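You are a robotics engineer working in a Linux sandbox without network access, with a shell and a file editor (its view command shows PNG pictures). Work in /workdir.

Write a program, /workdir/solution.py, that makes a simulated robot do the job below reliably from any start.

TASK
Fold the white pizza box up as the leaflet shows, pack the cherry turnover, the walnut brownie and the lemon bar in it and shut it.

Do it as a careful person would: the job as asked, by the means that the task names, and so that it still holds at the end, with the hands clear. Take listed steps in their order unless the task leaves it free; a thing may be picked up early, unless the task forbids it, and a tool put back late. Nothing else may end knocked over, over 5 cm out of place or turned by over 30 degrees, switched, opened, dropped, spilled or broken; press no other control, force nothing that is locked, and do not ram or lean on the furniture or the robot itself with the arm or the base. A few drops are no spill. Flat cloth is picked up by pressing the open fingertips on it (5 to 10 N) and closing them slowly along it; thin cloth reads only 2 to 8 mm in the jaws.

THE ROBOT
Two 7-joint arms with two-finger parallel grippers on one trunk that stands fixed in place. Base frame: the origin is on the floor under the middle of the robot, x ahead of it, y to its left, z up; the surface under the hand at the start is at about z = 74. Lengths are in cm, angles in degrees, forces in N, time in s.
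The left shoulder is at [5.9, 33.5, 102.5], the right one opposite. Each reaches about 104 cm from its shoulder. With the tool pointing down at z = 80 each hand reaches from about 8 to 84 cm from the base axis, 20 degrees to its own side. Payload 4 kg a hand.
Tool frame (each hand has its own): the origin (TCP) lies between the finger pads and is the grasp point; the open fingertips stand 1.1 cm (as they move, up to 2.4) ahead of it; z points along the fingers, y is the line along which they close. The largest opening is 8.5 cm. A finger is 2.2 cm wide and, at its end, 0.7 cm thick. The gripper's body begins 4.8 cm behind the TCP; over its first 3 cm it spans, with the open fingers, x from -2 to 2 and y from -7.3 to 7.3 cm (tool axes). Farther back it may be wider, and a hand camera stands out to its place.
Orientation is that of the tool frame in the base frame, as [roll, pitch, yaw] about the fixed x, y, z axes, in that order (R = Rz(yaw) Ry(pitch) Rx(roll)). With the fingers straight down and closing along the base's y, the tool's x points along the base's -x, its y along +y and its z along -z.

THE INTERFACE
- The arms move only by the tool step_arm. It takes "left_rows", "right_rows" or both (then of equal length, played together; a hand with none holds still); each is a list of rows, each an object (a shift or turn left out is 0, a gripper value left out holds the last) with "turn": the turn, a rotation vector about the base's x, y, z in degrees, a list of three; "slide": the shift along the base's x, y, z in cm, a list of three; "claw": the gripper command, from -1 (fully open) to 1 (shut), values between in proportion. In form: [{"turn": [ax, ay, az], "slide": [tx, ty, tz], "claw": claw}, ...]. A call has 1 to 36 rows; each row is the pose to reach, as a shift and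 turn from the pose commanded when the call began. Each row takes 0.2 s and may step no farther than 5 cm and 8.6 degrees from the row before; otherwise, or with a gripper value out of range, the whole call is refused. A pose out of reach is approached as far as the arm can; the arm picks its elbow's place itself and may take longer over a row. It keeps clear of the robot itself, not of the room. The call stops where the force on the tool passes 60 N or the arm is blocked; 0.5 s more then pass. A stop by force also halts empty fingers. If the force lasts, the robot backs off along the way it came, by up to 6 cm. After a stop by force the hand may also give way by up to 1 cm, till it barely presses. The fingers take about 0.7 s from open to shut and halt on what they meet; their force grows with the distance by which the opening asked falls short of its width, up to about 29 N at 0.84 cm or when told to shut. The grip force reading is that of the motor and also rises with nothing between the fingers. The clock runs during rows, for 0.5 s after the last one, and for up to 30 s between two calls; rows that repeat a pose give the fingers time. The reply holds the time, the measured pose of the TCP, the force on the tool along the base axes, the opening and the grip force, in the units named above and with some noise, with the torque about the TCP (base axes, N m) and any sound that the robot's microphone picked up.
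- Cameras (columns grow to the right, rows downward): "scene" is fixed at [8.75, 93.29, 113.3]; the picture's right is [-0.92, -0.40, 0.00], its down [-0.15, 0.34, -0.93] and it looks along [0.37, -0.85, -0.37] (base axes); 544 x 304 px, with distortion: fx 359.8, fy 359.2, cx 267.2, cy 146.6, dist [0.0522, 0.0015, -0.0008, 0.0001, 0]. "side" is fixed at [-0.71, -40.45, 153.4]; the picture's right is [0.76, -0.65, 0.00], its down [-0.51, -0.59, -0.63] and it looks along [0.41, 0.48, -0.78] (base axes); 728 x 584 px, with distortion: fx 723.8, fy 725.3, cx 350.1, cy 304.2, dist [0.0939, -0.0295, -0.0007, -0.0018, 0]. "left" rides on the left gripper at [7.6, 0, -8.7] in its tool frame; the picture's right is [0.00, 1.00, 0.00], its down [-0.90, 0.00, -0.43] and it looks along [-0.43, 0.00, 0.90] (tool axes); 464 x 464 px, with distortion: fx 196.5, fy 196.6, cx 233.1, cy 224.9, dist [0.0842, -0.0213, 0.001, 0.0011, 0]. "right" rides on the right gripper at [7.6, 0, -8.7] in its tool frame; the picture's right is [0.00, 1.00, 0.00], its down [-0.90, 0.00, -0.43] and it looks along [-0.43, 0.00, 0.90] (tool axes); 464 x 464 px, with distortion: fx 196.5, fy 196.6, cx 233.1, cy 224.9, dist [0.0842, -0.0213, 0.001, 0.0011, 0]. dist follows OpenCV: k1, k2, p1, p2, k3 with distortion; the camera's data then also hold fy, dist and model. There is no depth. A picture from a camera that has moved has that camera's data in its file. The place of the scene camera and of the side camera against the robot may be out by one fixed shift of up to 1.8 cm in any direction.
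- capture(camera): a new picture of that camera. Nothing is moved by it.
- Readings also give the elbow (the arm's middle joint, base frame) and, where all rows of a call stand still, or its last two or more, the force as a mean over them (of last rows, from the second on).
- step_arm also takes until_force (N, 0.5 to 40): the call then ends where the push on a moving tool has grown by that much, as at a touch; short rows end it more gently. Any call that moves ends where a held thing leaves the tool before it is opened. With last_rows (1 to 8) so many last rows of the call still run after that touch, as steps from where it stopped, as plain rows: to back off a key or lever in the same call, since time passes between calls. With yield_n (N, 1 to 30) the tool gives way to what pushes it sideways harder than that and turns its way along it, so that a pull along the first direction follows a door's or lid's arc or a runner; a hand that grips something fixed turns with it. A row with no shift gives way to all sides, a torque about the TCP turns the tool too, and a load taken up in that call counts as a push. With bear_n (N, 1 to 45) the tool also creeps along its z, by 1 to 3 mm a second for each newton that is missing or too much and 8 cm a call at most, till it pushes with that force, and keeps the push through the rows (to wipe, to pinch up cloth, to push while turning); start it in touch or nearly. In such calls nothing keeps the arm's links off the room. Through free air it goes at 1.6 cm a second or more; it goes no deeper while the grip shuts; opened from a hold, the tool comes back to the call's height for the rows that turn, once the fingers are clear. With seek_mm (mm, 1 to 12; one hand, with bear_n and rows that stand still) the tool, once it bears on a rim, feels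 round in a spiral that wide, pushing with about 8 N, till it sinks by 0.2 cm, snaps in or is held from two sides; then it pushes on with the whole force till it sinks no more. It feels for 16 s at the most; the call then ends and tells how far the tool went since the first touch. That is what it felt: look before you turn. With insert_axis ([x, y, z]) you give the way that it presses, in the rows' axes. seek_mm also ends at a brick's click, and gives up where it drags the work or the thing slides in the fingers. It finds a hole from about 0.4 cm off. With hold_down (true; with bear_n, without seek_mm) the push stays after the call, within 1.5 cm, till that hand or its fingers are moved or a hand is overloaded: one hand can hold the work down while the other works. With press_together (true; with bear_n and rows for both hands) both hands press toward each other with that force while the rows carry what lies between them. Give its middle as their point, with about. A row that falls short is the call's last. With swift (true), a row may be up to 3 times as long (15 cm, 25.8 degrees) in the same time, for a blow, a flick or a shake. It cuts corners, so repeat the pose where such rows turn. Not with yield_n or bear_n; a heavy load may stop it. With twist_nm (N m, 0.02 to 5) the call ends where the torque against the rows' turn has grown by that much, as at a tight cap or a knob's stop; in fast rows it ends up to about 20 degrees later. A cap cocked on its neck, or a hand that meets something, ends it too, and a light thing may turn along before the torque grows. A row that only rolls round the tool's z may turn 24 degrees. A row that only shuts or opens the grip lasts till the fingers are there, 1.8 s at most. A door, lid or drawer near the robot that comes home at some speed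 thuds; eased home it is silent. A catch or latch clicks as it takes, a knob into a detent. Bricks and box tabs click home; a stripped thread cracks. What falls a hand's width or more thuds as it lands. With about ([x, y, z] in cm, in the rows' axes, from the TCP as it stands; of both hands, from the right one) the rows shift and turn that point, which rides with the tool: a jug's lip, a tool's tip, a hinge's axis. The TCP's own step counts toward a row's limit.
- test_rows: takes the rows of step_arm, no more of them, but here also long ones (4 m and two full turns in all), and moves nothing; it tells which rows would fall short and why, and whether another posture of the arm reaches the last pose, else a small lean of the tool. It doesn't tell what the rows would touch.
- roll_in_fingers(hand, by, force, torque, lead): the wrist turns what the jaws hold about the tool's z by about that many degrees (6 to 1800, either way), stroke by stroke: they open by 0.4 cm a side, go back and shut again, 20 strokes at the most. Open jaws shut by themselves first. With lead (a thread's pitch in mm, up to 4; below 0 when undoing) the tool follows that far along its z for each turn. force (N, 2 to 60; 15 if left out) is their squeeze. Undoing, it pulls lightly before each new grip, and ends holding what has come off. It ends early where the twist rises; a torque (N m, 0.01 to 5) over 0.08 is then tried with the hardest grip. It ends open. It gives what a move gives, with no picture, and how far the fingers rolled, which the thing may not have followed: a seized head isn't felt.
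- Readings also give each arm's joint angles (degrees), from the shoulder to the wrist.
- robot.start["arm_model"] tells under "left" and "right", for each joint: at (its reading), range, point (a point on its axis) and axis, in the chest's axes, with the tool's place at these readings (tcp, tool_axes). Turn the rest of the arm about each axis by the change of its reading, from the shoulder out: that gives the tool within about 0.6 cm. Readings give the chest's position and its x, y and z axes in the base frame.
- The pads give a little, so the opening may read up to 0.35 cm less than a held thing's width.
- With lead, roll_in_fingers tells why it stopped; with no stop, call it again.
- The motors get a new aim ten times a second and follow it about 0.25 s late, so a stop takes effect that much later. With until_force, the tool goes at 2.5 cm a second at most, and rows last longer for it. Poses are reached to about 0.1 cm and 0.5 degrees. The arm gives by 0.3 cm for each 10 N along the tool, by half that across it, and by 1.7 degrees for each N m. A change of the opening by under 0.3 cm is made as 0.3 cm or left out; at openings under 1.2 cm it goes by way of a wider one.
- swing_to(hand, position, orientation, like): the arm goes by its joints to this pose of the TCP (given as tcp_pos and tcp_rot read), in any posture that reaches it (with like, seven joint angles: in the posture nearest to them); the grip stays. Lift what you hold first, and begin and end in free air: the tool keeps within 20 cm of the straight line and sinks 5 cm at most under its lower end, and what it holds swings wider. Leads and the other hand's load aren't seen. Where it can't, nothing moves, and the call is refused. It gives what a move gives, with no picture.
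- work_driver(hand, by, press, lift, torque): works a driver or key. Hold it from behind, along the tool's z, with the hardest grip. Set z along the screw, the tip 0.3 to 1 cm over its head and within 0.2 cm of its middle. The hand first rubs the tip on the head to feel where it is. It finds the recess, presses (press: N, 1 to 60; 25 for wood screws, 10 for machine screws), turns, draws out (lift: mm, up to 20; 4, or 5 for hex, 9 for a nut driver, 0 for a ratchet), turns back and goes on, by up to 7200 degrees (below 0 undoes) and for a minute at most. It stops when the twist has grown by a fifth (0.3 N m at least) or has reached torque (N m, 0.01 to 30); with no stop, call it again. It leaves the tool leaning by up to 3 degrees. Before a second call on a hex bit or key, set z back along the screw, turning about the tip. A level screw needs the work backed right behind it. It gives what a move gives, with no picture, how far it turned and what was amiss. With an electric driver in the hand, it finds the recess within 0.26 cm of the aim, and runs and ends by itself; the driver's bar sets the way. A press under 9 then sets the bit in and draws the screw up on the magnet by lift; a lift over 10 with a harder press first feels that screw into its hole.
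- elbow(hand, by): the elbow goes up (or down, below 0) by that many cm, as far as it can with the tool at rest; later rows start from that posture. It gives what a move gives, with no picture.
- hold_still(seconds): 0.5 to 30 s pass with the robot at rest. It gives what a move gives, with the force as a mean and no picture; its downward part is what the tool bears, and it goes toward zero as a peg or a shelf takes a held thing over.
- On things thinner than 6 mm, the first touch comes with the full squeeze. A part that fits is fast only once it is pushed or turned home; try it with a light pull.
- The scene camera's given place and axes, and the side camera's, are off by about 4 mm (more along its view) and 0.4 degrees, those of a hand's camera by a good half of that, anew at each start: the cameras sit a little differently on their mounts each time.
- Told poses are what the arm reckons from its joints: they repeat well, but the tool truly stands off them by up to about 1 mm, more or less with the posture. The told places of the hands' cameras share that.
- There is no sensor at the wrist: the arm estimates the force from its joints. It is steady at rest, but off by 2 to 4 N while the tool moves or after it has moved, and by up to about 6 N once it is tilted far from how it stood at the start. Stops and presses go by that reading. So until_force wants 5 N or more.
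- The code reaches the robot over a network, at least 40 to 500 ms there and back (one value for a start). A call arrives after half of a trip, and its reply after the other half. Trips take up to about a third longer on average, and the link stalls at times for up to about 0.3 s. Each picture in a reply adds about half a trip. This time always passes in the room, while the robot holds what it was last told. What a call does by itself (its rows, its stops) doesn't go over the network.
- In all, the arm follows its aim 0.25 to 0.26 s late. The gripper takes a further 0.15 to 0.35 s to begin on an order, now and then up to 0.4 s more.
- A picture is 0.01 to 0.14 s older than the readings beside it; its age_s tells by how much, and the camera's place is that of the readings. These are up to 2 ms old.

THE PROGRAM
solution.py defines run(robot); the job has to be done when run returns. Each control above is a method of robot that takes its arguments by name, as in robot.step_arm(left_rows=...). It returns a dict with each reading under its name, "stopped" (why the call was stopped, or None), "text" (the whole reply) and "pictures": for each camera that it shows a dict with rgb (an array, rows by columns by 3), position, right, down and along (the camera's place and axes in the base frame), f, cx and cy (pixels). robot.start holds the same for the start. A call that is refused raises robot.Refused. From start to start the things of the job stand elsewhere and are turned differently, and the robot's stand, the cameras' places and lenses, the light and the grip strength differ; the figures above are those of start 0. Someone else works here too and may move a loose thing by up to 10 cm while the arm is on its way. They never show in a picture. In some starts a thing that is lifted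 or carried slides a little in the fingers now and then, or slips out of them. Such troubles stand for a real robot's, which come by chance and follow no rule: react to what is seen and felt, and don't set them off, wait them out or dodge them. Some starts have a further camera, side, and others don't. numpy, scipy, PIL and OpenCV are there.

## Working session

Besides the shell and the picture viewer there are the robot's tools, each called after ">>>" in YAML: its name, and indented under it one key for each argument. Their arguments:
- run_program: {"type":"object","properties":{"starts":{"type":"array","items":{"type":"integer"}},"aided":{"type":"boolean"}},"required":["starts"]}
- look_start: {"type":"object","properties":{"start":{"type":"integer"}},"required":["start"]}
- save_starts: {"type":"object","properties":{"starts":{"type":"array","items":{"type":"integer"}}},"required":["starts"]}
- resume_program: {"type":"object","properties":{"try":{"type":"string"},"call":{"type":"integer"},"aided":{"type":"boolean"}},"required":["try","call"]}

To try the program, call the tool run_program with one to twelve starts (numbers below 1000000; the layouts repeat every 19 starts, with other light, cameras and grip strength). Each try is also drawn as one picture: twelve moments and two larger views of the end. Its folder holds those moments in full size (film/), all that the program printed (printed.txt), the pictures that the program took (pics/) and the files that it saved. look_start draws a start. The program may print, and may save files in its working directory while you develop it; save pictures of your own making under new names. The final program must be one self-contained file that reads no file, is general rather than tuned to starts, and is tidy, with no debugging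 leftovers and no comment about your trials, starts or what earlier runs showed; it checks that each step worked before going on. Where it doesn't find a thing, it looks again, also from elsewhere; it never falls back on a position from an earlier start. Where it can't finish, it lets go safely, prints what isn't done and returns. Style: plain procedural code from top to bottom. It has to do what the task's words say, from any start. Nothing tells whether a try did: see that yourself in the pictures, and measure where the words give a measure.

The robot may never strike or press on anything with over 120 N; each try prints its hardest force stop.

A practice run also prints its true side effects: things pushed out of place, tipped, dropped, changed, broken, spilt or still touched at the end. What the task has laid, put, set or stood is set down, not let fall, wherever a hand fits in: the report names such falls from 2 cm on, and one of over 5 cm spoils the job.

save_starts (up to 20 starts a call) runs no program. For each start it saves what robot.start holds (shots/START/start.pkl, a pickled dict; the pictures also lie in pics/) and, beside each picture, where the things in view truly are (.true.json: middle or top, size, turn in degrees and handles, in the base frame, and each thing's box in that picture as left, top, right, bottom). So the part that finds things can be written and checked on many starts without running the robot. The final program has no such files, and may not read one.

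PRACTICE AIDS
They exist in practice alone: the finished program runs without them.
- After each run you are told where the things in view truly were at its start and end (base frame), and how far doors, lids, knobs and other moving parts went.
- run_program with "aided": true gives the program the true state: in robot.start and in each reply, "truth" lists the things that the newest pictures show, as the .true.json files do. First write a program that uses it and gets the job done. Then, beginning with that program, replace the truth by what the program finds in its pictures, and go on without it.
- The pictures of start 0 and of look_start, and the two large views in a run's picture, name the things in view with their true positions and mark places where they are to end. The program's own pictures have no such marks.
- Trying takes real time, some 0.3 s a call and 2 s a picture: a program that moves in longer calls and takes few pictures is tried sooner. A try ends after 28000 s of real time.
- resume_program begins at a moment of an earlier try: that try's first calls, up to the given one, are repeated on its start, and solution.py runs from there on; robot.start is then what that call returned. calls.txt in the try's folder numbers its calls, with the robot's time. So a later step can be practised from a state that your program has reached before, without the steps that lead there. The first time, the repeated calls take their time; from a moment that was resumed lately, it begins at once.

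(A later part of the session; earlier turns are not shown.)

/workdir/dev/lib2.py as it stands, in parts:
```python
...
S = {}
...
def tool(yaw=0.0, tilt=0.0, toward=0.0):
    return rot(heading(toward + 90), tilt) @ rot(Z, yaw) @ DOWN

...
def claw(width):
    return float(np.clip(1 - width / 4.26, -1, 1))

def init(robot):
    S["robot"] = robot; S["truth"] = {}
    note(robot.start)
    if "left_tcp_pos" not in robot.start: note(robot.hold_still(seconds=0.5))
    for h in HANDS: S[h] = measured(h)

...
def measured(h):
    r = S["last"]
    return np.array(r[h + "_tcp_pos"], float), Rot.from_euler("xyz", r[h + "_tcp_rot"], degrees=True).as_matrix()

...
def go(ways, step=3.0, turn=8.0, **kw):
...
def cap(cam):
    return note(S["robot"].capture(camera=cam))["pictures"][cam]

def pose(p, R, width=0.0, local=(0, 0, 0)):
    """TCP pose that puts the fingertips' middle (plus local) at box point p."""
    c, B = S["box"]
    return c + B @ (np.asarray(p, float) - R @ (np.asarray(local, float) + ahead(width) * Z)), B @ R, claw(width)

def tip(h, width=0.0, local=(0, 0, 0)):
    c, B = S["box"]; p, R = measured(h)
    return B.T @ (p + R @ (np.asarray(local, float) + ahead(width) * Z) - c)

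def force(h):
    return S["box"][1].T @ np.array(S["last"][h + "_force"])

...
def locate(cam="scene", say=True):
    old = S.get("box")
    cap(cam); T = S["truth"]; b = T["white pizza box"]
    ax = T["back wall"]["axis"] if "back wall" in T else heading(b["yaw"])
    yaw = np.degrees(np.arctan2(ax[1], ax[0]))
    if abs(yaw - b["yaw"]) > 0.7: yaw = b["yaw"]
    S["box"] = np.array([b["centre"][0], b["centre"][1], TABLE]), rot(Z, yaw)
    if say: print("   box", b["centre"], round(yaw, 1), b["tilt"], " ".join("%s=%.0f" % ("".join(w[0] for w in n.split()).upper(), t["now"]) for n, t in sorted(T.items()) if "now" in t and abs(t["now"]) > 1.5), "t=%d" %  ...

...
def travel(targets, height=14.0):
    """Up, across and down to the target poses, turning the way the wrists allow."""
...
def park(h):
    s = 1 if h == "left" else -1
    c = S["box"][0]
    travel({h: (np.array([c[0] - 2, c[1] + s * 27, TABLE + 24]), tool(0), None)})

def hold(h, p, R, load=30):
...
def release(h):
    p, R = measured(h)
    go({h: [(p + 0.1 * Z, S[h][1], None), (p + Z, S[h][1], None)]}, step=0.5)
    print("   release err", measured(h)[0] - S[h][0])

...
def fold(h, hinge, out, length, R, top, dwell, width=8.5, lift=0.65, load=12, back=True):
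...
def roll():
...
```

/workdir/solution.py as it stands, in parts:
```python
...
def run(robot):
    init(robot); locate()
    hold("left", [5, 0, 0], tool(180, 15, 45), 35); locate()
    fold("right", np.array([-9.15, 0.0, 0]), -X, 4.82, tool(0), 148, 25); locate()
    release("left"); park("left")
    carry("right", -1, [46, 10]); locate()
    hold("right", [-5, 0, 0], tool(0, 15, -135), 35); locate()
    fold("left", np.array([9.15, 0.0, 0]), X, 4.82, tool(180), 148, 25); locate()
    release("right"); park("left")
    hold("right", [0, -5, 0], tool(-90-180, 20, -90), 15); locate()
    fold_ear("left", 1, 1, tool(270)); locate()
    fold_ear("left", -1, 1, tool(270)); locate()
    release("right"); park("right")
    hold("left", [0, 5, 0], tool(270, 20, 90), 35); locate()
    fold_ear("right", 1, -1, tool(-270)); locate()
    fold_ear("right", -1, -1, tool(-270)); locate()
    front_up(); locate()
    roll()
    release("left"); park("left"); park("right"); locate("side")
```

View /workdir/runs/015_start16/film.png

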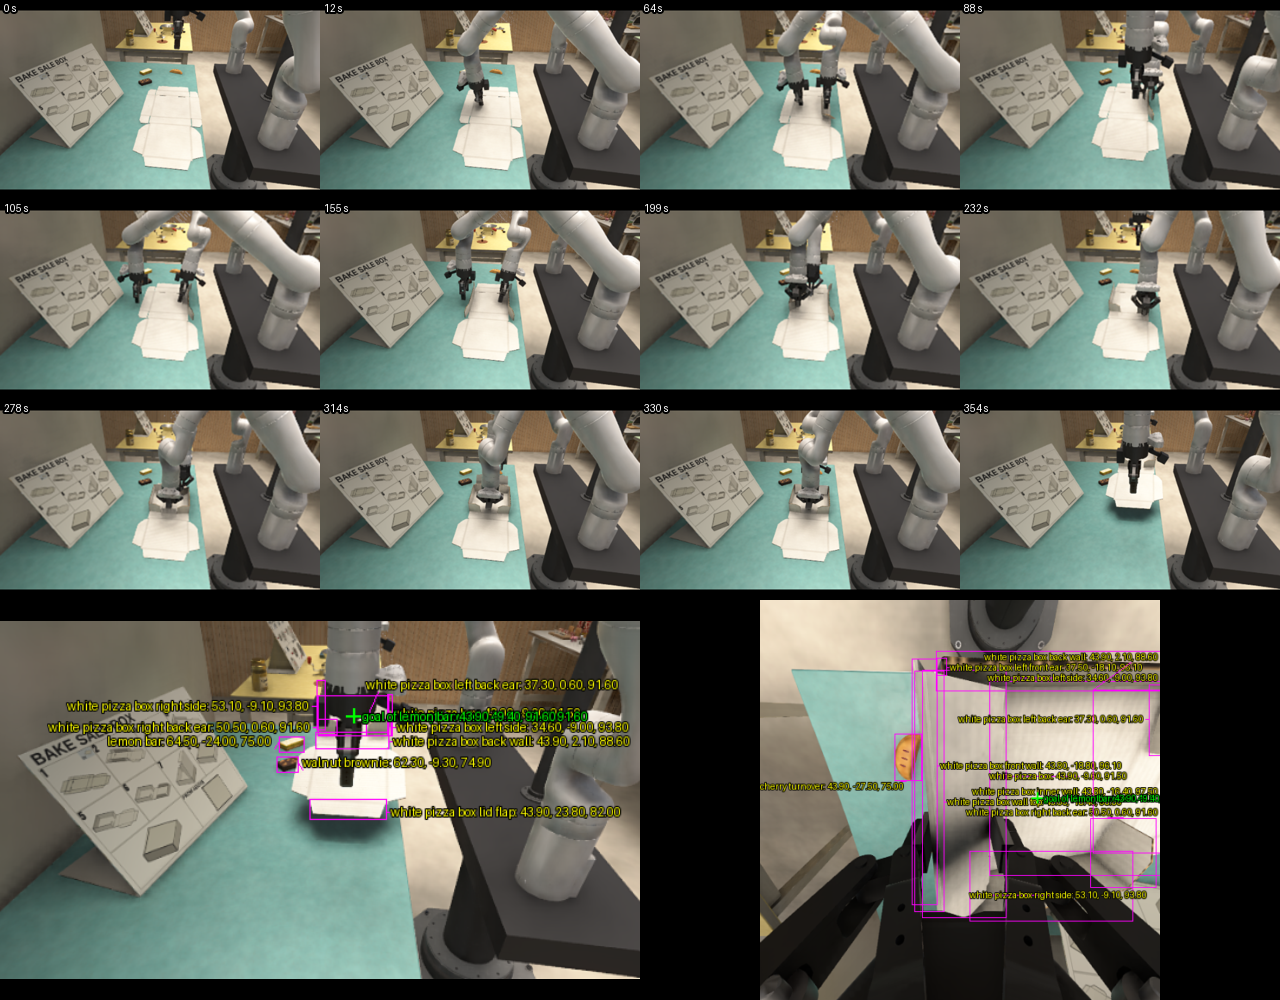

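```bash
cd /workdir; head -22 runs/015_start16/printed.txt | cut -c1-260; tail -32 runs/015_start16/calls.txt | tr '\n' ';'; ls runs/015_start16/pics | grep png | tail -14 | tr '\n' ' '
```

```text
   box [44.9, 13.5, 74.1] 0.6 0  t=0
   hold [ 1.7 -0.7 12.5] [ 0.32 -0.13  0.63] [ 5.   -0.01  0.41]   hold [-0.1  1.3 29.3] [ 0.61 -0.27  1.67] [ 5.01 -0.01  0.35]   hold [ 0.2 -0.5 34.1] [ 0.71 -0.36  1.95] [5.01 0.   0.34]
   box [44.9, 13.5, 74.1] 0.6 0  t=11
   pre A -0.01 -0.17 B 0.58 0.01 F 9.1 0.6   lift0.77 A -0.01 -0.12 B 0.56 -0.34 F 10.5 -4.6   up A -0.13 0.72 B 0.43 0.11 F 8.3 -2.6   swap A 0.30 0.79 B -0.17 0.10 F 7.5 -4.6   rise A -0.69 2.18 B -0.71 2.10 F 12.8 -2.0
   at 141 F [-7.43 -3.13 10.2 ]   at 146 F [-7.85 -4.72 13.2 ]   at 148 F [-6.94 -4.43 13.4 ]
   box [45.0, 13.6, 74.1] 0.6 0 LBE=-22 LFE=-22 LS=90 t=66
   release err [-0.08  0.01 -0.02]
   carried 0.28 [-1.2  0.2  0.3]
   box [46.1, 10.0, 74.2] 0.0 0 LBE=-22 LFE=-22 LS=90 t=88
   hold [ 1.2  0.6 12. ] [0.24 0.18 0.83] [-4.99 -0.04  0.49]   hold [ 2.2  0.8 28.9] [0.45 0.48 1.93] [-4.99 -0.04  0.48]   hold [ 0.  -1.6 35.3] [0.42 0.53 2.19] [-4.98 -0.04  0.47]
   box [46.1, 10.0, 74.1] 0.0 0 LBE=-22 LFE=-22 LS=90 t=98
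   pre A -0.12 -0.05 B 0.42 0.12 F 8.3 2.7   lift0.82 A -0.25 0.37 B 0.28 0.19 F 9.1 -1.0   up A -0.29 0.60 B 0.23 0.01 F 9.0 0.3   swap A 0.22 0.65 B -0.26 -0.02 F 8.7 0.8   rise A -1.05 2.26 B -1.05 2.19 F 11.9 3.3
   at 140 F [ 5.  -1.4  5.9]   at 145 F [ 1.9 -0.6  6.6]   at 147 F [ 2.  -0.1  7.8]
   box [45.9, 10.1, 74.1] 0.0 0 LBE=-22 LFE=-22 LS=90 RBE=-13 RFE=-13 RS=88 t=154
   release err [-0.02 -0.02  0.01]
   hold [-0.2  0.3  7. ] [0.05 0.01 0.36] [-0.03 -5.07  0.64]   hold [-0.4  0.4 12.9] [0.17 0.09 0.74] [-0.04 -5.07  0.62]   hold [ 0.4  0.6 14.3] [0.21 0.1  0.85] [-0.04 -5.07  0.62]
   box [45.9, 10.1, 74.1] 0.0 0 LBE=-22 LFE=-22 LS=90 RBE=-13 RFE=-13 RS=88 t=178
   ear [-0.09  0.03 -0.04] [-1.7 -0.1 -3.5]
   box [45.9, 10.1, 74.1] 0.0 0 LBE=-22 LFE=-22 LS=90 RBE=78 RFE=-13 RS=84 t=201
   ear [-0.1   0.02  0.05] [ 1.1 -0.1 -3.3]
   box [45.9, 10.1, 74.1] 0.0 0 LBE=79 LFE=-22 LS=85 RBE=78 RFE=-13 RS=84 t=220
   release err [ 0.01 -0.02  0.01]
94 293.1 s step_arm;95 294.4 s step_arm;96 296.7 s step_arm;97 301.8 s step_arm;98 305.4 s step_arm;99 309.5 s step_arm;100 309.7 s capture;101 313.4 s step_arm;102 313.6 s capture;103 317.6 s step_arm;104 321.2 s step_arm;105 321.4 s capture;106 323.6 s step_arm;107 323.8 s capture;108 326.6 s step_arm;109 326.7 s capture;110 328.7 s step_arm;111 328.9 s capture;112 330.2 s step_arm;113 330.4 s capture;114 331.8 s step_arm;115 332.0 s capture;116 333.6 s step_arm;117 333.7 s capture;118 336.5 s hold_still;119 338.0 s step_arm;120 338.2 s capture;121 340.1 s step_arm;122 348.0 s step_arm;123 350.4 s step_arm;124 353.5 s step_arm;125 353.7 s capture;100_scene.png 107_scene.png 113_scene.png 124_scene.png 126_scene.png 129_scene.png 131_scene.png 133_scene.png 135_scene.png 137_scene.png 139_scene.png 141_scene.png 144_scene.png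 149_side.png 
```

```bash
cd /workdir
cat > dev/e8.py <<'EOF'
def run(robot):
    init(robot); locate()
    h="right"
    for dz in (0.3,0.3,0.3,0.3,0.3):
        go({h:[(S[h][0]-dz*Z,S[h][1],None)]},step=0.15); print(tip(h),force(h),S["last"]["right_gripper_width"],end=""); locate()
    print(S["last"]["text"][-300:])
    go({h:[(S[h][0]+0.5*Z,S[h][1],claw(2))]*4}); print(tip(h),force(h),S["last"]["right_gripper_width"],end=""); locate()
    go({h:[(S[h][0],S[h][1],claw(5))]*4}); print(tip(h),force(h),S["last"]["right_gripper_width"],end=""); locate()
    cap("right")
EOF
cat dev/lib2.py dev/e8.py > solution.py
```

```text
(no output)
```

>>> resume_program:
  try: "015_start16"
  call: 116
  aided: true

```text
start 16: the program ran to its end; ended at 345 s after 16 calls; force stops 0; side effects: pie box is still touched; pie box inner is still touched; picture: runs/016_start16/film.png
truly, at the start (base frame, cm): white pizza box middle [44.9, 13.5, 74.1], turned 0.0 degrees; cherry turnover middle [43.9, -27.5, 75.0], turned 160.0 degrees; white pizza box inside top [44.9, 13.7, 74.3], turned 0.0 degrees; walnut brownie middle [62.3, -9.3, 74.9], turned 40.0 degrees; lemon bar middle [64.5, -24.0, 75.0], turned -130.0 degrees; white pizza box left side middle [33.4, 13.5, 74.1], turned to 0.0 degrees (shut 90.0, open 0.0); white pizza box back wall middle [44.9, 25.6, 74.1], turned to -0.0 degrees (shut 90.0, open 0.0); white pizza box front wall middle [45.0, 1.5, 74.1], turned to -0.0 degrees (shut 90.0, open 0.0); white pizza box right side middle [56.5, 13.6, 74.1], turned to 0.0 degrees (shut 90.0, open 0.0); white pizza box left back ear middle [33.3, 25.5, 74.1], turned to 0.0 degrees (shut 90.0, open 0.0); white pizza box wall top middle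 [45.0, -1.3, 74.1], turned to -0.0 degrees (shut 90.0, open 0.0); white pizza box left front ear middle [33.5, 1.2, 74.1], turned to -0.0 degrees (shut 90.0, open 0.0); white pizza box right back ear middle [56.4, 25.6, 74.1], turned to 0.0 degrees (shut 90.0, open 0.0); white pizza box right front ear middle [56.6, 1.4, 74.1], turned to -0.0 degrees (shut 90.0, open 0.0); white pizza box inner wall middle [45.1, -4.0, 74.1], turned to 0.0 degrees (shut 90.0, open 0.0); white pizza box lid middle [44.8, 37.2, 74.1], turned to 0.0 degrees (shut 90.0, open 0.0)
truly, at the end (base frame, cm): white pizza box middle [45.9, 10.2, 74.1], turned 0.0 degrees; cherry turnover middle [43.9, -27.5, 75.0], turned 160.0 degrees; white pizza box inside top [45.9, 10.4, 74.3], turned 0.0 degrees; walnut brownie middle [62.3, -9.3, 74.9], turned 40.0 degrees; lemon bar middle [64.5, -24.0, 75.0], turned -130.0 degrees; white pizza box inner wall middle [45.9, 2.3, 77.6], turned to 98.3 degrees (shut 90.0, open 0.0); white pizza box front wall middle [45.9, 0.4, 76.6], turned to 86.6 degrees (shut 90.0, open 0.0); white pizza box wall top middle [45.9, 0.5, 79.2], turned to 45.5 degrees (shut 90.0, open 0.0); white pizza box right front ear middle [52.2, 0.9, 76.7], turned to 89.3 degrees (shut 90.0, open 0.0); white pizza box left front ear middle [39.6, 0.9, 76.7], turned to 89.3 degrees (shut 90.0, open 0.0); white pizza box back wall middle [45.9, 22.3, 74.2], turned to 0.3 degrees (shut 90.0, open 0.0); white pizza box left back ear middle [39.3, 20.1, 76.6], turned to 78.4 degrees (shut 90.0, open 0.0); white pizza box right back ear middle [52.5, 20.1, 76.6], turned to 78.3 degrees (shut 90.0, open 0.0); white pizza box left side middle [36.7, 10.2, 76.6], turned to 87.9 degrees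 (shut 90.0, open 0.0); white pizza box right side middle [55.1, 10.2, 76.6], turned to 87.9 degrees (shut 90.0, open 0.0); white pizza box lid middle [45.9, 33.9, 74.2], turned to -0.3 degrees (shut 90.0, open 0.0)
truly, parts that move: white pizza box left side turns from 90 (shut) to 0 (open) degrees: 0 at the start, 0 to 150 on the way, 87.9 at the end; white pizza box back wall turns from 90 (shut) to 0 (open) degrees: -0 at the start, -0 to 0.3 on the way, 0.3 at the end; white pizza box front wall turns from 90 (shut) to 0 (open) degrees: -0 at the start, -0 to 92.1 on the way, 86.6 at the end; white pizza box right side turns from 90 (shut) to 0 (open) degrees: 0 at the start, 0 to 146.6 on the way, 87.9 at the end; white pizza box left back ear turns from 90 (shut) to 0 (open) degrees: 0 at the start, -42.5 to 135 on the way, 78.4 at the end; white pizza box wall top turns from 90 (shut) to 0 (open) degrees: -0 at the start, -0 to 60.4 on the way, 45.5 at the end; white pizza box left front ear turns from 90 (shut) to 0 (open) degrees: -0 at the start, -42.5 to 137 on the way, 89.3 at the end; white pizza box right back ear turns from 90 (shut) to 0 (open) degrees: 0 at the start, -27.9 to 135.4 on the way, 78.3 at the end
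   box [45.9, 10.2, 74.1] 0.0 0 FW=91 IW=122 LBE=78 LFE=90 LS=88 RBE=78 RFE=90 RS=88 WT=57 t=333
[ 0.18 -9.3   2.23] [ 0.9 -8.4 10.8] 0.92   box [45.9, 10.2, 74.1] 0.0 0 FW=91 IW=120 LBE=78 LFE=90 LS=88 RBE=78 RFE=90 RS=88 WT=59 t=334
[ 0.19 -9.3   2.22] [ -0.3 -10.   16.1] 0.92   box [45.9, 10.2, 74.1] 0.0 0 FW=90 IW=120 LBE=78 LFE=90 LS=88 RBE=78 RFE=90 RS=88 WT=59 t=336
[ 0.19 -9.29  2.21] [ -1.5 -11.2  21.8] 0.92   box [45.9, 10.2, 74.1] 0.0 0 FW=90 IW=120 LBE=78 LFE=90 LS=88 RBE=78 RFE=90 RS=88 WT=60 t=337
[ 0.16 -9.28  2.21] [ -3.  -12.5  26.7] 0.92   box [45.9, 10.2, 74.1] 0.0 0 FW=90 IW=119 LBE=78 LFE=90 LS=88 RBE=78 RFE=90 RS=88 WT=60 t=339
[ 0.24 -9.25  1.89] [ -4.4 -12.7  27.6] 0.92   box [45.9, 10.2, 74.1] 0.0 0 FW=90 IW=119 LBE=78 LFE=90 LS=88 RBE=78 RFE=90 RS=88 WT=60 t=340
t_finger_force: 24.0
right_joint angles: [21.3, 52.0, -33.8, 87.7, 34.9, 51.5, 112.6]
right_elbow: [36.89, -21.61, 128.7]
right joints allow a turn about the tool's z of: [360.0, -80.0]
chest position: [-0.08, -0.05, 102.48]
chest axes: [[1.0, 0.0, 0.001], [0.0, 1.0, 0.0004], [-0.001, -0.0004, 1.0]]
[-0.1  -8.79  1.02] [-0.3  1.9  2.2] 2.07   box [45.9, 10.2, 74.1] 0.0 0 FW=89 IW=112 LBE=78 LFE=90 LS=88 RBE=78 RFE=90 RS=88 WT=52 t=342
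[-0.01 -8.92  1.03] [0.  1.3 2.3] 5.01   box [45.9, 10.2, 74.1] 0.0 0 FW=87 IW=98 LBE=78 LFE=89 LS=88 RBE=78 RFE=89 RS=88 WT=46 t=344
```

```bash
cd /workdir; cat > dev/e8.py <<'EOF'
def run(robot):
    init(robot); locate()
    h="left"
    S[h]=measured(h)
    go({h:[(S[h][0]+4*Z,S[h][1],None)]},step=0.5); S[h]=measured(h)
    R=tool(180,25,20)
    go({h:[pose([3,3,9],tool(270,20,90)),pose([7,-3,8],tool(225,25,45)),pose([7,-9.3,7],R)]}); locate()
    for z in (5.5,5.1,4.7,4.3,3.9,3.5):
        go({h:[pose([7,-9.3,z],R)]},step=0.2); print(tip(h),force(h),force("right"),S["last"]["right_gripper_width"],end=""); locate()
    go({h:[pose([7,-9.3,7],R)]},step=0.5); locate()
    h="right"
    go({h:[(S[h][0],S[h][1],claw(5))]*4}); print(tip(h),force(h),S["last"]["right_gripper_width"],end=""); locate()
    cap("right")
EOF
cat dev/lib2.py dev/e8.py > solution.py
```

```text
(no output)
```

>>> resume_program:
  try: "015_start16"
  call: 116
  aided: true

```text
start 16: the program ran to its end; ended at 357 s after 21 calls; force stops 0; side effects: pie box inner is still touched; picture: runs/017_start16/film.png
truly, at the start (base frame, cm): white pizza box middle [44.9, 13.5, 74.1], turned 0.0 degrees; cherry turnover middle [43.9, -27.5, 75.0], turned 160.0 degrees; white pizza box inside top [44.9, 13.7, 74.3], turned 0.0 degrees; walnut brownie middle [62.3, -9.3, 74.9], turned 40.0 degrees; lemon bar middle [64.5, -24.0, 75.0], turned -130.0 degrees; white pizza box left side middle [33.4, 13.5, 74.1], turned to 0.0 degrees (shut 90.0, open 0.0); white pizza box back wall middle [44.9, 25.6, 74.1], turned to -0.0 degrees (shut 90.0, open 0.0); white pizza box front wall middle [45.0, 1.5, 74.1], turned to -0.0 degrees (shut 90.0, open 0.0); white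 pizza box right side middle [56.5, 13.6, 74.1], turned to 0.0 degrees (shut 90.0, open 0.0); white pizza box left back ear middle [33.3, 25.5, 74.1], turned to 0.0 degrees (shut 90.0, open 0.0); white pizza box wall top middle [45.0, -1.3, 74.1], turned to -0.0 degrees (shut 90.0, open 0.0); white pizza box left front ear middle [33.5, 1.2, 74.1], turned to -0.0 degrees (shut 90.0, open 0.0); white pizza box right back ear middle [56.4, 25.6, 74.1], turned to 0.0 degrees (shut 90.0, open 0.0); white pizza box right front ear middle [56.6, 1.4, 74.1], turned to -0.0 degrees (shut 90.0, open 0.0); white pizza box inner wall middle [45.1, -4.0, 74.1], turned to 0.0 degrees (shut 90.0, open 0.0); white pizza box lid middle [44.8, 37.2, 74.1], turned to 0.0 degrees (shut 90.0, open 0.0)
truly, at the end (base frame, cm): white pizza box middle [45.7, 10.0, 74.1], turned 0.0 degrees; cherry turnover middle [43.9, -27.5, 75.0], turned 160.0 degrees; white pizza box inside top [45.7, 10.2, 74.3], turned 0.0 degrees; walnut brownie middle [62.3, -9.3, 74.9], turned 40.0 degrees; lemon bar middle [64.5, -24.0, 75.0], turned -130.0 degrees; white pizza box inner wall middle [45.7, 2.2, 77.9], turned to 91.3 degrees (shut 90.0, open 0.0); white pizza box wall top middle [45.7, 0.2, 79.2], turned to 45.0 degrees (shut 90.0, open 0.0); white pizza box front wall middle [45.7, 0.2, 76.6], turned to 84.9 degrees (shut 90.0, open 0.0); white pizza box left front ear middle [39.4, 0.7, 76.7], turned to 89.1 degrees (shut 90.0, open 0.0); white pizza box right side middle [54.9, 10.1, 76.6], turned to 88.0 degrees (shut 90.0, open 0.0); white pizza box left side middle [36.4, 10.0, 76.6], turned to 88.0 degrees (shut 90.0, open 0.0); white pizza box right back ear middle [52.2, 19.9, 76.6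], turned to 78.3 degrees (shut 90.0, open 0.0); white pizza box left back ear middle [39.0, 19.9, 76.6], turned to 78.3 degrees (shut 90.0, open 0.0); white pizza box back wall middle [45.6, 22.1, 74.1], turned to 0.0 degrees (shut 90.0, open 0.0); white pizza box lid middle [45.5, 33.7, 74.1], turned to -0.0 degrees (shut 90.0, open 0.0); white pizza box right lid wing middle [56.1, 34.0, 74.2], turned to 0.0 degrees (shut 90.0, open 0.0)
truly, parts that move: white pizza box left side turns from 90 (shut) to 0 (open) degrees: 0 at the start, 0 to 88 on the way, 88 at the end; white pizza box back wall turns from 90 (shut) to 0 (open) degrees: -0 at the start, -1.3 to 0.3 on the way, 0 at the end; white pizza box front wall turns from 90 (shut) to 0 (open) degrees: -0 at the start, -0 to 90.6 on the way, 84.9 at the end; white pizza box right side turns from 90 (shut) to 0 (open) degrees: 0 at the start, 0 to 88 on the way, 88 at the end; white pizza box left back ear turns from 90 (shut) to 0 (open) degrees: 0 at the start, 0 to 78.5 on the way, 78.3 at the end; white pizza box wall top turns from 90 (shut) to 0 (open) degrees: -0 at the start, -0 to 62.3 on the way, 45 at the end; white pizza box left front ear turns from 90 (shut) to 0 (open) degrees: -0 at the start, -0 to 90 on the way, 89.1 at the end; white pizza box right back ear turns from 90 (shut) to 0 (open) degrees: 0 at the start, 0 to 78.4 on the way, 78.3 at the end
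   box [45.9, 10.2, 74.1] 0.0 0 FW=91 IW=122 LBE=78 LFE=90 LS=88 RBE=78 RS=88 WT=57 t=333
   box [45.7, 10.7, 74.1] 0.6 0 FW=90 IW=120 LBE=78 LFE=90 LS=88 RBE=78 RS=88 WT=60 t=339
[ 6.98 -9.29  5.76] [ 1.28 -1.51  0.9 ] [ 1.38 -2.31  5.8 ] 0.92   box [45.7, 10.7, 74.1] 0.0 0 FW=90 IW=120 LBE=78 LFE=90 LS=88 RBE=78 RS=88 WT=60 t=342
[ 7.07 -9.22  5.73] [ 0.2 -1.5  4.3] [ 1.5 -1.8  4.2] 0.92   box [45.7, 10.7, 74.2] 0.0 0 FW=90 IW=119 LBE=78 LFE=90 LS=88 RBE=78 RS=88 WT=60 t=344
[ 7.09 -9.28  5.69] [-1.3 -0.3 10.7] [ 2.3 -1.5  5.3] 0.92   box [45.8, 10.7, 74.2] 0.0 0 FW=90 IW=119 LBE=78 LFE=90 LS=88 RBE=78 RS=88 WT=60 t=345
[ 7.   -9.32  5.66] [-4.2  0.2 17.2] [ 2.  -1.5  4.5] 0.92   box [45.8, 10.7, 74.2] 0.0 0 FW=90 IW=118 LBE=78 LFE=90 LS=88 RBE=78 RS=88 WT=61 t=347
[ 7.   -9.37  5.62] [-4.   0.8 21.9] [ 2.4 -1.5  5.1] 0.92   box [45.8, 10.7, 74.2] 0.0 1 FW=90 IW=118 LBE=78 LFE=90 LS=88 RBE=78 RS=88 WT=62 t=348
[ 7.04 -9.44  5.62] [-5.3  1.  28.1] [ 1.9 -1.1  4.3] 0.92   box [45.8, 10.7, 74.3] 0.0 1 FW=90 IW=117 LBE=78 LFE=90 LS=88 RBE=78 RS=88 WT=62 t=350
   box [45.7, 10.7, 74.2] 0.6 0 FW=90 IW=118 LBE=78 LFE=90 LS=88 RBE=78 RS=88 WT=62 t=352
[ 0.06 -9.39  2.25] [1.01 0.79 2.3 ] 5.01   box [45.7, 10.1, 74.1] 0.0 0 FW=85 IW=91 LBE=78 LFE=89 LS=88 RBE=78 RS=88 WT=45 t=356
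```

```bash
cd /workdir; sed -i 's/"%s=%.0f" % ("".join(w\[0\] for w in n.split()).upper(), t\["now"\])/"%s=%.0f" % ("".join(w[0] for w in n.split()).upper(), t["now"])/' dev/lib2.py
cat > dev/e8.py <<'EOF'
def run(robot):
    init(robot); locate()
    h="left"
    S[h]=measured(h)
    go({h:[(S[h][0]+4*Z,S[h][1],None)]},step=0.5); S[h]=measured(h)
    R=tool(180,20,20)
    go({h:[pose([3,3,9],tool(270,20,90)),pose([7,-3,8],tool(225,25,45)),pose([7,-9.3,7],R)]}); locate()
    go({"right":[S["right"]+(claw(0.85),)]*6}); print(S["last"]["right_gripper_width"],S["last"]["right_finger_force"]); locate()
    for z in (5.1,4.7,4.3,3.9,3.5,3.1,2.7):
        go({h:[pose([7-0.35*(5.5-z),-9.3,z],R)]},step=0.2); print(tip(h),force(h),force("right"),S["last"]["right_gripper_width"],S["truth"]["left side"]["now"],end=""); locate()
    go({h:[pose([7,-9.3,7],R)]},step=0.5); locate()
    h="right"
    go({h:[(S[h][0],S[h][1],claw(5))]*4}); print(tip(h),force(h),S["last"]["right_gripper_width"],end=""); locate()
    cap("right")
EOF
cat dev/lib2.py dev/e8.py > solution.py
python3 - <<'EOF'
import json,glob
for f in glob.glob('/workdir/shots/16/pics/*scene.true.json'):
    j=json.load(open(f))
    for t in (j if isinstance(j,list) else j.get('things',j)):
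        if any(k in t['name'] for k in ('left front ear','inner','wall top','front wall','left side','inside')): print({k:v for k,v in t.items() if k!='box'})
EOF
```

```text
{'name': 'white pizza box inside', 'top': [44.9, 13.7, 74.3], 'size': [15.6, 15.6], 'yaw': 0.0}
{'name': 'white pizza box left side', 'centre': [33.4, 13.5, 74.1], 'moves': 'turns', 'axis': [-0.01, 1.0, 0.0], 'pivot': [35.8, 13.5, 74.1], 'now': 0.0, 'shut_open': [90.0, 0.0]}
{'name': 'white pizza box front wall', 'centre': [45.0, 1.5, 74.1], 'moves': 'turns', 'axis': [-1.0, -0.01, 0.0], 'pivot': [45.0, 3.9, 74.1], 'now': -0.0, 'shut_open': [90.0, 0.0]}
{'name': 'white pizza box wall top', 'centre': [45.0, -1.3, 74.1], 'moves': 'turns', 'axis': [-1.0, -0.01, 0.0], 'pivot': [45.0, -0.9, 74.1], 'now': -0.0, 'shut_open': [90.0, 0.0]}
{'name': 'white pizza box left front ear', 'centre': [33.5, 1.2, 74.1], 'handles': [[34.5, -1.0, 74.1]], 'moves': 'turns', 'axis': [-1.0, -0.01, 0.0], 'pivot': [33.4, 4.2, 74.1], 'now': -0.0, 'shut_open': [90.0, 0.0]}
{'name': 'white pizza box inner wall', 'centre': [45.1, -4.0, 74.1], 'handles': [[45.1, -5.5, 74.1]], 'moves': 'turns', 'axis': [-1.0, -0.01, 0.0], 'pivot': [45.0, -1.6, 74.1], 'now': 0.0, 'shut_open': [90.0, 0.0]}
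```

>>> resume_program:
  try: "015_start16"
  call: 116
  aided: true

```text
start 16: the program ran to its end; ended at 361 s after 25 calls; force stops 0; side effects: none; picture: runs/018_start16/film.png
truly, at the start (base frame, cm): white pizza box middle [44.9, 13.5, 74.1], turned 0.0 degrees; cherry turnover middle [43.9, -27.5, 75.0], turned 160.0 degrees; white pizza box inside top [44.9, 13.7, 74.3], turned 0.0 degrees; walnut brownie middle [62.3, -9.3, 74.9], turned 40.0 degrees; lemon bar middle [64.5, -24.0, 75.0], turned -130.0 degrees; white pizza box left side middle [33.4, 13.5, 74.1], turned to 0.0 degrees (shut 90.0, open 0.0); white pizza box back wall middle [44.9, 25.6, 74.1], turned to -0.0 degrees (shut 90.0, open 0.0); white pizza box front wall middle [45.0, 1.5, 74.1], turned to -0.0 degrees (shut 90.0, open 0.0); white pizza box right side middle [56.5, 13.6, 74.1], turned to 0.0 degrees (shut 90.0, open 0.0); white pizza box left back ear middle [33.3, 25.5, 74.1], turned to 0.0 degrees (shut 90.0, open 0.0); white pizza box wall top middle [45.0, -1.3, 74.1], turned to -0.0 degrees (shut 90.0, open 0.0); white pizza box left front ear middle [33.5, 1.2, 74.1], turned to -0.0 degrees (shut 90.0, open 0.0); white pizza box right back ear middle [56.4, 25.6, 74.1], turned to 0.0 degrees (shut 90.0, open 0.0); white pizza box right front ear middle [56.6, 1.4, 74.1], turned to -0.0 degrees (shut 90.0, open 0.0); white pizza box inner wall middle [45.1, -4.0, 74.1], turned to 0.0 degrees (shut 90.0, open 0.0); white pizza box lid middle [44.8, 37.2, 74.1], turned to 0.0 degrees (shut 90.0, open 0.0)
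truly, at the end (base frame, cm): white pizza box middle [45.7, 10.7, 74.1], turned 0.0 degrees; cherry turnover middle [43.9, -27.5, 75.0], turned 160.0 degrees; white pizza box inside top [45.7, 10.8, 74.3], turned 0.0 degrees; walnut brownie middle [62.3, -9.3, 74.9], turned 40.0 degrees; lemon bar middle [64.5, -24.0, 75.0], turned -130.0 degrees; white pizza box wall top middle [45.7, 1.3, 79.0], turned to 78.4 degrees (shut 90.0, open 0.0); white pizza box inner wall middle [45.7, 1.7, 76.7], turned to 100.5 degrees (shut 90.0, open 0.0); white pizza box front wall middle [45.7, 1.0, 76.6], turned to 89.5 degrees (shut 90.0, open 0.0); white pizza box left front ear middle [39.5, 1.3, 76.6], turned to 89.6 degrees (shut 90.0, open 0.0); white pizza box right side middle [54.9, 10.7, 76.6], turned to 88.8 degrees (shut 90.0, open 0.0); white pizza box left side middle [36.5, 10.6, 76.6], turned to 88.8 degrees (shut 90.0, open 0.0); white pizza box right back ear middle [52.2, 20.6, 76.6], turned to 78.3 degrees (shut 90.0, open 0.0); white pizza box left back ear middle [39.1, 20.5, 76.6], turned to 78.4 degrees (shut 90.0, open 0.0); white pizza box back wall middle [45.7, 22.7, 74.1], turned to 0.0 degrees (shut 90.0, open 0.0); white pizza box lid middle [45.6, 34.3, 74.1], turned to -0.0 degrees (shut 90.0, open 0.0); white pizza box right lid wing middle [56.2, 34.6, 74.2], turned to 0.0 degrees (shut 90.0, open 0.0)
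truly, parts that move: white pizza box left side turns from 90 (shut) to 0 (open) degrees: 0 at the start, 0 to 88.8 on the way, 88.8 at the end; white pizza box back wall turns from 90 (shut) to 0 (open) degrees: -0 at the start, -1.2 to 0.3 on the way, 0 at the end; white pizza box front wall turns from 90 (shut) to 0 (open) degrees: -0 at the start, -0 to 90.6 on the way, 89.5 at the end; white pizza box right side turns from 90 (shut) to 0 (open) degrees: 0 at the start, 0 to 88.8 on the way, 88.8 at the end; white pizza box left back ear turns from 90 (shut) to 0 (open) degrees: 0 at the start, 0 to 78.5 on the way, 78.4 at the end; white pizza box wall top turns from 90 (shut) to 0 (open) degrees: -0 at the start, -0 to 80 on the way, 78.4 at the end; white pizza box left front ear turns from 90 (shut) to 0 (open) degrees: -0 at the start, -0 to 90 on the way, 89.6 at the end; white pizza box right back ear turns from 90 (shut) to 0 (open) degrees: 0 at the start, 0 to 78.4 on the way, 78.3 at the end
   box [45.9, 10.2, 74.1] 0.0 0 FW=91 IW=122 LBE=78 LFE=90 LS=88 RBE=78 RS=88 WT=57 t=333
   box [45.7, 10.7, 74.1] 0.6 0 FW=90 IW=120 LBE=78 LFE=90 LS=88 RBE=78 RS=88 WT=60 t=339
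1.09 6.6
   box [45.7, 10.6, 74.2] 0.0 0 FW=90 IW=121 LBE=78 LFE=90 LS=88 RBE=78 RS=88 WT=54 t=343
[ 6.93 -9.42  5.6 ] [-0.2  0.   5.9] [ 0.9 -1.8  0.6] 1.04 88.0   box [45.7, 10.7, 74.2] 0.0 0 FW=90 IW=120 LBE=78 LFE=90 LS=88 RBE=78 RS=88 WT=56 t=346
[ 6.93 -9.5   5.56] [ 0.2 -0.5 10.3] [ 1.4 -1.7  0.6] 1.01 88.0   box [45.7, 10.7, 74.2] 0.0 0 FW=90 IW=119 LBE=78 LFE=90 LS=88 RBE=78 RS=88 WT=59 t=347
[ 6.97 -9.5   5.48] [ 1.4  0.2 15.6] [ 1.5 -1.8  0.5] 0.92 88.1   box [45.7, 10.7, 74.2] 0.0 0 FW=90 IW=115 LBE=78 LFE=90 LS=88 RBE=78 RS=88 WT=64 t=349
[ 6.94 -9.51  5.42] [ 2.2  1.6 19. ] [ 1.5 -2.   0.7] 0.92 88.3   box [45.7, 10.7, 74.2] 0.0 0 FW=90 IW=110 LBE=78 LFE=90 LS=88 RBE=78 RS=88 WT=70 t=350
[ 6.93 -9.51  5.36] [ 1.8  2.8 25.2] [ 1.6 -2.2  0.7] 0.95 88.7   box [45.7, 10.7, 74.2] 0.0 0 FW=90 IW=102 LBE=78 LFE=90 LS=89 RBE=78 RS=89 WT=79 t=352
   >> heard: click, click
[ 6.93 -9.53  5.34] [ 1.9  3.6 30. ] [ 2.3 -1.7  0.7] 0.95 88.8   box [45.7, 10.7, 74.2] 0.0 0 FW=90 IW=100 LBE=78 LFE=90 LS=89 RBE=78 RS=89 WT=80 t=354
[ 6.93 -9.55  5.33] [ 1.1  4.9 36.1] [ 2.6 -2.1  0.7] 0.95 88.8   box [45.7, 10.7, 74.3] 0.0 1 FW=90 IW=100 LBE=78 LFE=90 LS=89 RBE=78 RS=89 WT=80 t=355
   box [45.7, 10.7, 74.1] 0.0 0 FW=90 IW=100 LBE=78 LFE=90 LS=89 RBE=78 RS=89 WT=80 t=358
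[ 0.18 -9.33  2.27] [ 0.1 -0.8  0.5] 4.96   box [45.7, 10.7, 74.1] 0.0 0 FW=90 IW=100 LBE=78 LFE=90 LS=89 RBE=78 RS=89 WT=78 t=360
```

```bash
cd /workdir
head -3 runs/018_start16/calls.txt; tail -2 runs/018_start16/calls.txt
cat > dev/e9.py <<'EOF'
def run(robot):
    init(robot); locate()
    park("left")
    hold("right", [4.5, 20, 0], tool(0, 15, -110), 30); locate()
    fold("left", np.array([-8.7, 25.0, 0]), -X, 4.12, tool(0), 155, 25, lift=0.6); locate()
    release("right"); park("left")
    hold("right", [-4, 20, 0], tool(0, 15, -110), 30); locate()
    fold("left", np.array([8.7, 25.0, 0]), X, 4.12, tool(180), 155, 25, lift=0.6); locate()
    release("right")
    hold("right", [0, 18, 0], tool(0, 20, -110), 30); locate()
    fold("left", np.array([0, 32.8, 0]), Y, 3.9, tool(270), 168, 25, lift=0.6); locate()
    release("right")
    travel({"right": pose([0, -9.3, 2.2], tool(0), 4)})
    go({"right": [pose([0, -9.3, 2.2], tool(0), 0)] * 3}); locate()
    h="left"; R=tool(270)
    fold(h, np.array([0, 9.67, 0]), Y, 23.27, R, 90, 0, load=6, back=False); locate()
    def edge(a, r=16.5):
        a = np.radians(a)
        return pose([0, 9.67 - r * np.sin(a) + 0.14 * np.cos(a), 4.95 + r * np.cos(a) + 0.14 * np.sin(a)], R, 8.5, (-1.1, 0, 0))
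    go({h: [edge(a) for a in np.arange(3, 31, 3)]}); locate()
EOF
sed -i 's/park("left")$/park("left")/; s/c\[1\] + s \* 27, TABLE + 24/c[1] + s * 27 + (15 if h == "left" else 0), TABLE + 24/' dev/lib2.py
cat dev/lib2.py dev/e9.py > solution.py
```

```text
1 0.1 s capture
2 6.7 s step_arm
3 7.6 s step_arm
140 360.9 s capture
141 361.2 s capture
```

>>> resume_program:
  try: "018_start16"
  call: 139
  aided: true

```text
start 16: the program ran to its end; ended at 574 s after 79 calls; force stops 0; side effects: pie box front is still touched; pie box inner is still touched; picture: runs/019_start16/film.png
truly, at the start (base frame, cm): white pizza box middle [44.9, 13.5, 74.1], turned 0.0 degrees; cherry turnover middle [43.9, -27.5, 75.0], turned 160.0 degrees; white pizza box inside top [44.9, 13.7, 74.3], turned 0.0 degrees; walnut brownie middle [62.3, -9.3, 74.9], turned 40.0 degrees; lemon bar middle [64.5, -24.0, 75.0], turned -130.0 degrees; white pizza box left side middle [33.4, 13.5, 74.1], turned to 0.0 degrees (shut 90.0, open 0.0); white pizza box back wall middle [44.9, 25.6, 74.1], turned to -0.0 degrees (shut 90.0, open 0.0); white pizza box front wall middle [45.0, 1.5, 74.1], turned to -0.0 degrees (shut 90.0, open 0.0); white pizza box right side middle [56.5, 13.6, 74.1], turned to 0.0 degrees (shut 90.0, open 0.0); white pizza box left back ear middle [33.3, 25.5, 74.1], turned to 0.0 degrees (shut 90.0, open 0.0); white pizza box wall top middle [45.0, -1.3, 74.1], turned to -0.0 degrees (shut 90.0, open 0.0); white pizza box left front ear middle [33.5, 1.2, 74.1], turned to -0.0 degrees (shut 90.0, open 0.0); white pizza box right back ear middle [56.4, 25.6, 74.1], turned to 0.0 degrees (shut 90.0, open 0.0); white pizza box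 right front ear middle [56.6, 1.4, 74.1], turned to -0.0 degrees (shut 90.0, open 0.0); white pizza box inner wall middle [45.1, -4.0, 74.1], turned to 0.0 degrees (shut 90.0, open 0.0); white pizza box lid middle [44.8, 37.2, 74.1], turned to 0.0 degrees (shut 90.0, open 0.0)
truly, at the end (base frame, cm): white pizza box middle [45.6, 10.3, 74.2], turned 1.0 degrees; cherry turnover middle [43.9, -27.5, 75.0], turned 160.0 degrees; white pizza box inside top [45.6, 10.5, 74.3], turned 1.0 degrees; walnut brownie middle [62.3, -9.3, 74.9], turned 40.0 degrees; lemon bar middle [64.5, -24.0, 75.0], turned -130.0 degrees; white pizza box wall top middle [45.7, 1.0, 79.1], turned to 77.5 degrees (shut 90.0, open 0.0); white pizza box inner wall middle [45.7, 1.3, 76.8], turned to 102.9 degrees (shut 90.0, open 0.0); white pizza box front wall middle [45.8, 0.6, 76.6], turned to 89.7 degrees (shut 90.0, open 0.0); white pizza box left front ear middle [39.5, 0.9, 76.7], turned to 89.6 degrees (shut 90.0, open 0.0); white pizza box right side middle [54.8, 10.5, 76.6], turned to 88.7 degrees (shut 90.0, open 0.0); white pizza box left side middle [36.4, 10.1, 76.6], turned to 88.7 degrees (shut 90.0, open 0.0); white pizza box right back ear middle [51.9, 20.3, 76.6], turned to 78.2 degrees (shut 90.0, open 0.0); white pizza box left back ear middle [38.8, 20.1, 76.6], turned to 78.2 degrees (shut 90.0, open 0.0); white pizza box back wall middle [45.3, 22.4, 74.2], turned to 0.2 degrees (shut 90.0, open 0.0); white pizza box lid middle [45.1, 33.8, 75.8], turned to 10.0 degrees (shut 90.0, open 0.0); white pizza box right lid wing middle [53.8, 33.9, 77.7], turned to 91.8 degrees (shut 90.0, open 0.0)
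truly, parts that move: white pizza box left side turns from 90 (shut) to 0 (open) degrees: 0 at the start, 0 to 88.8 on the way, 88.7 at the end; white pizza box back wall turns from 90 (shut) to 0 (open) degrees: -0 at the start, -1.2 to 0.3 on the way, 0.2 at the end; white pizza box front wall turns from 90 (shut) to 0 (open) degrees: -0 at the start, -0 to 90.6 on the way, 89.7 at the end; white pizza box right side turns from 90 (shut) to 0 (open) degrees: 0 at the start, 0 to 88.8 on the way, 88.7 at the end; white pizza box left back ear turns from 90 (shut) to 0 (open) degrees: 0 at the start, 0 to 78.5 on the way, 78.2 at the end; white pizza box wall top turns from 90 (shut) to 0 (open) degrees: -0 at the start, -0 to 80 on the way, 77.5 at the end; white pizza box left front ear turns from 90 (shut) to 0 (open) degrees: -0 at the start, -0 to 90 on the way, 89.6 at the end; white pizza box right back ear turns from 90 (shut) to 0 (open) degrees: 0 at the start, 0 to 78.4 on the way, 78.2 at the end
118 F [-0.4 -0.8 -3.4]STOP None ['left hand out of reach, approached as far as the arm can: row 2 (row 2: the arm would meet the other arm; short by 0.4 cm and 2.0 degrees)']

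STOP None ['left hand out of reach, approached as far as the arm can: row 1 (row 1: the arm would meet the other arm; short by 1.8 cm and 8.0 degrees)']
   box [45.7, 10.7, 74.2] 0.0 0 FW=90 IW=101 LBE=78 LFE=90 LS=89 RBE=78 RS=89 WT=78 t=411
   release err [-0.02 -0.21 -0.28]
STOP None ['left hand out of reach, approached as far as the arm can: row 2 (row 2: the arm would meet the other arm; short by 2.3 cm and 7.0 degrees)']
   hold [0.1 1.6 8.5] [0.1  0.12 0.52] [-4.03 19.89  0.39]   hold [-0.4 -0.5 19.5] [0.28 0.42 1.53] [-4.06 19.91  0.37]   hold [-0.1  0.6 24.7] [0.4  0.61 2.06] [-4.05 19.91  0.36]
   box [45.7, 10.6, 74.2] 0.0 0 FW=90 IW=101 LBE=78 LFE=90 LS=89 RBE=78 RS=89 WT=78 t=422
   pre A -0.28 -0.03 B 0.25 0.11 F 3.8 3.3   lift1.09 A -0.56 0.18 B -0.10 -0.02 F 7.6 -2.3   up A -0.61 0.54 B -0.14 0.03 F 6.8 -4.2   swap A 0.02 0.78 B -0.51 0.14 F 9.8 -2.4   rise A -1.40 1.99 B -1.30 1.97 F 10.0 -2.3
   at 155 F [ 2.8 -0.4  2.8]
   box [45.6, 10.7, 74.2] 1.1 0 FW=90 IW=101 LBE=78 LFE=90 LS=89 RBE=78 RLW=92 RS=89 WT=78 t=474
   release err [-0.08 -0.15 -0.3 ]
   hold [1.1 1.5 8.6] [0.17 0.2  0.57] [ 0.   17.96  0.46]   hold [-0.4  0.8 19.5] [0.34 0.46 1.55] [ 0.01 17.96  0.43]   hold [ 0.5 -0.1 25.1] [0.47 0.57 2.03] [ 0.01 17.96  0.39]
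   box [45.6, 10.6, 74.1] 1.1 0 FW=90 IW=101 LBE=78 LFE=90 LS=89 RBE=78 RLW=92 RS=89 WT=78 t=483
   pre A 0.00 -0.05 B 0.54 0.13 F 9.2 5.2   lift0.77 A -0.11 0.20 B 0.41 0.04 F 10.1 2.7   up A -0.14 0.53 B 0.38 -0.02 F 8.3 -2.2   swap A 0.36 0.57 B -0.18 -0.01 F 8.8 -0.9   rise A -0.78 1.80 B -0.80 1.80 F 11.4 0.9
   at 170 F [-0.92 -1.18  1.5 ]
   box [45.6, 10.4, 74.2] 1.1 0 FW=90 IW=101 LBE=78 LFE=90 LS=89 LF=102 RBE=78 RLW=92 RS=89 WT=78 t=536
   release err [-0.08 -0.21 -0.28]
   box [45.6, 10.3, 74.2] 1.1 0 FW=90 IW=102 LBE=78 LFE=90 LS=89 LF=102 RBE=78 RLW=92 RS=89 WT=78 t=543
   pre A -0.21 -0.10 B 0.34 0.05 F 6.8 5.3   lift0.55 A -0.30 0.19 B 0.29 -0.00 F 2.4 0.6   up A -0.31 0.60 B 0.27 0.02 F 3.9 2.4   swap A 0.30 0.60 B -0.33 0.02 F 6.1 -0.1   rise A -3.27 10.44 B -3.29 10.45 F 4.1 0.4
   at 88 F [ 0.17 -1.5  -2.4 ]
   box [45.6, 10.3, 74.2] 1.1 0 FW=90 IW=103 LBE=78 LFE=90 LS=89 L=10 LF=102 RBE=78 RLW=92 RS=89 WT=78 t=570
   box [45.6, 10.3, 74.2] 1.1 0 FW=90 IW=103 LBE=78 LFE=90 LS=89 L=10 LF=102 RBE=78 RLW=92 RS=89 WT=78 t=573
```

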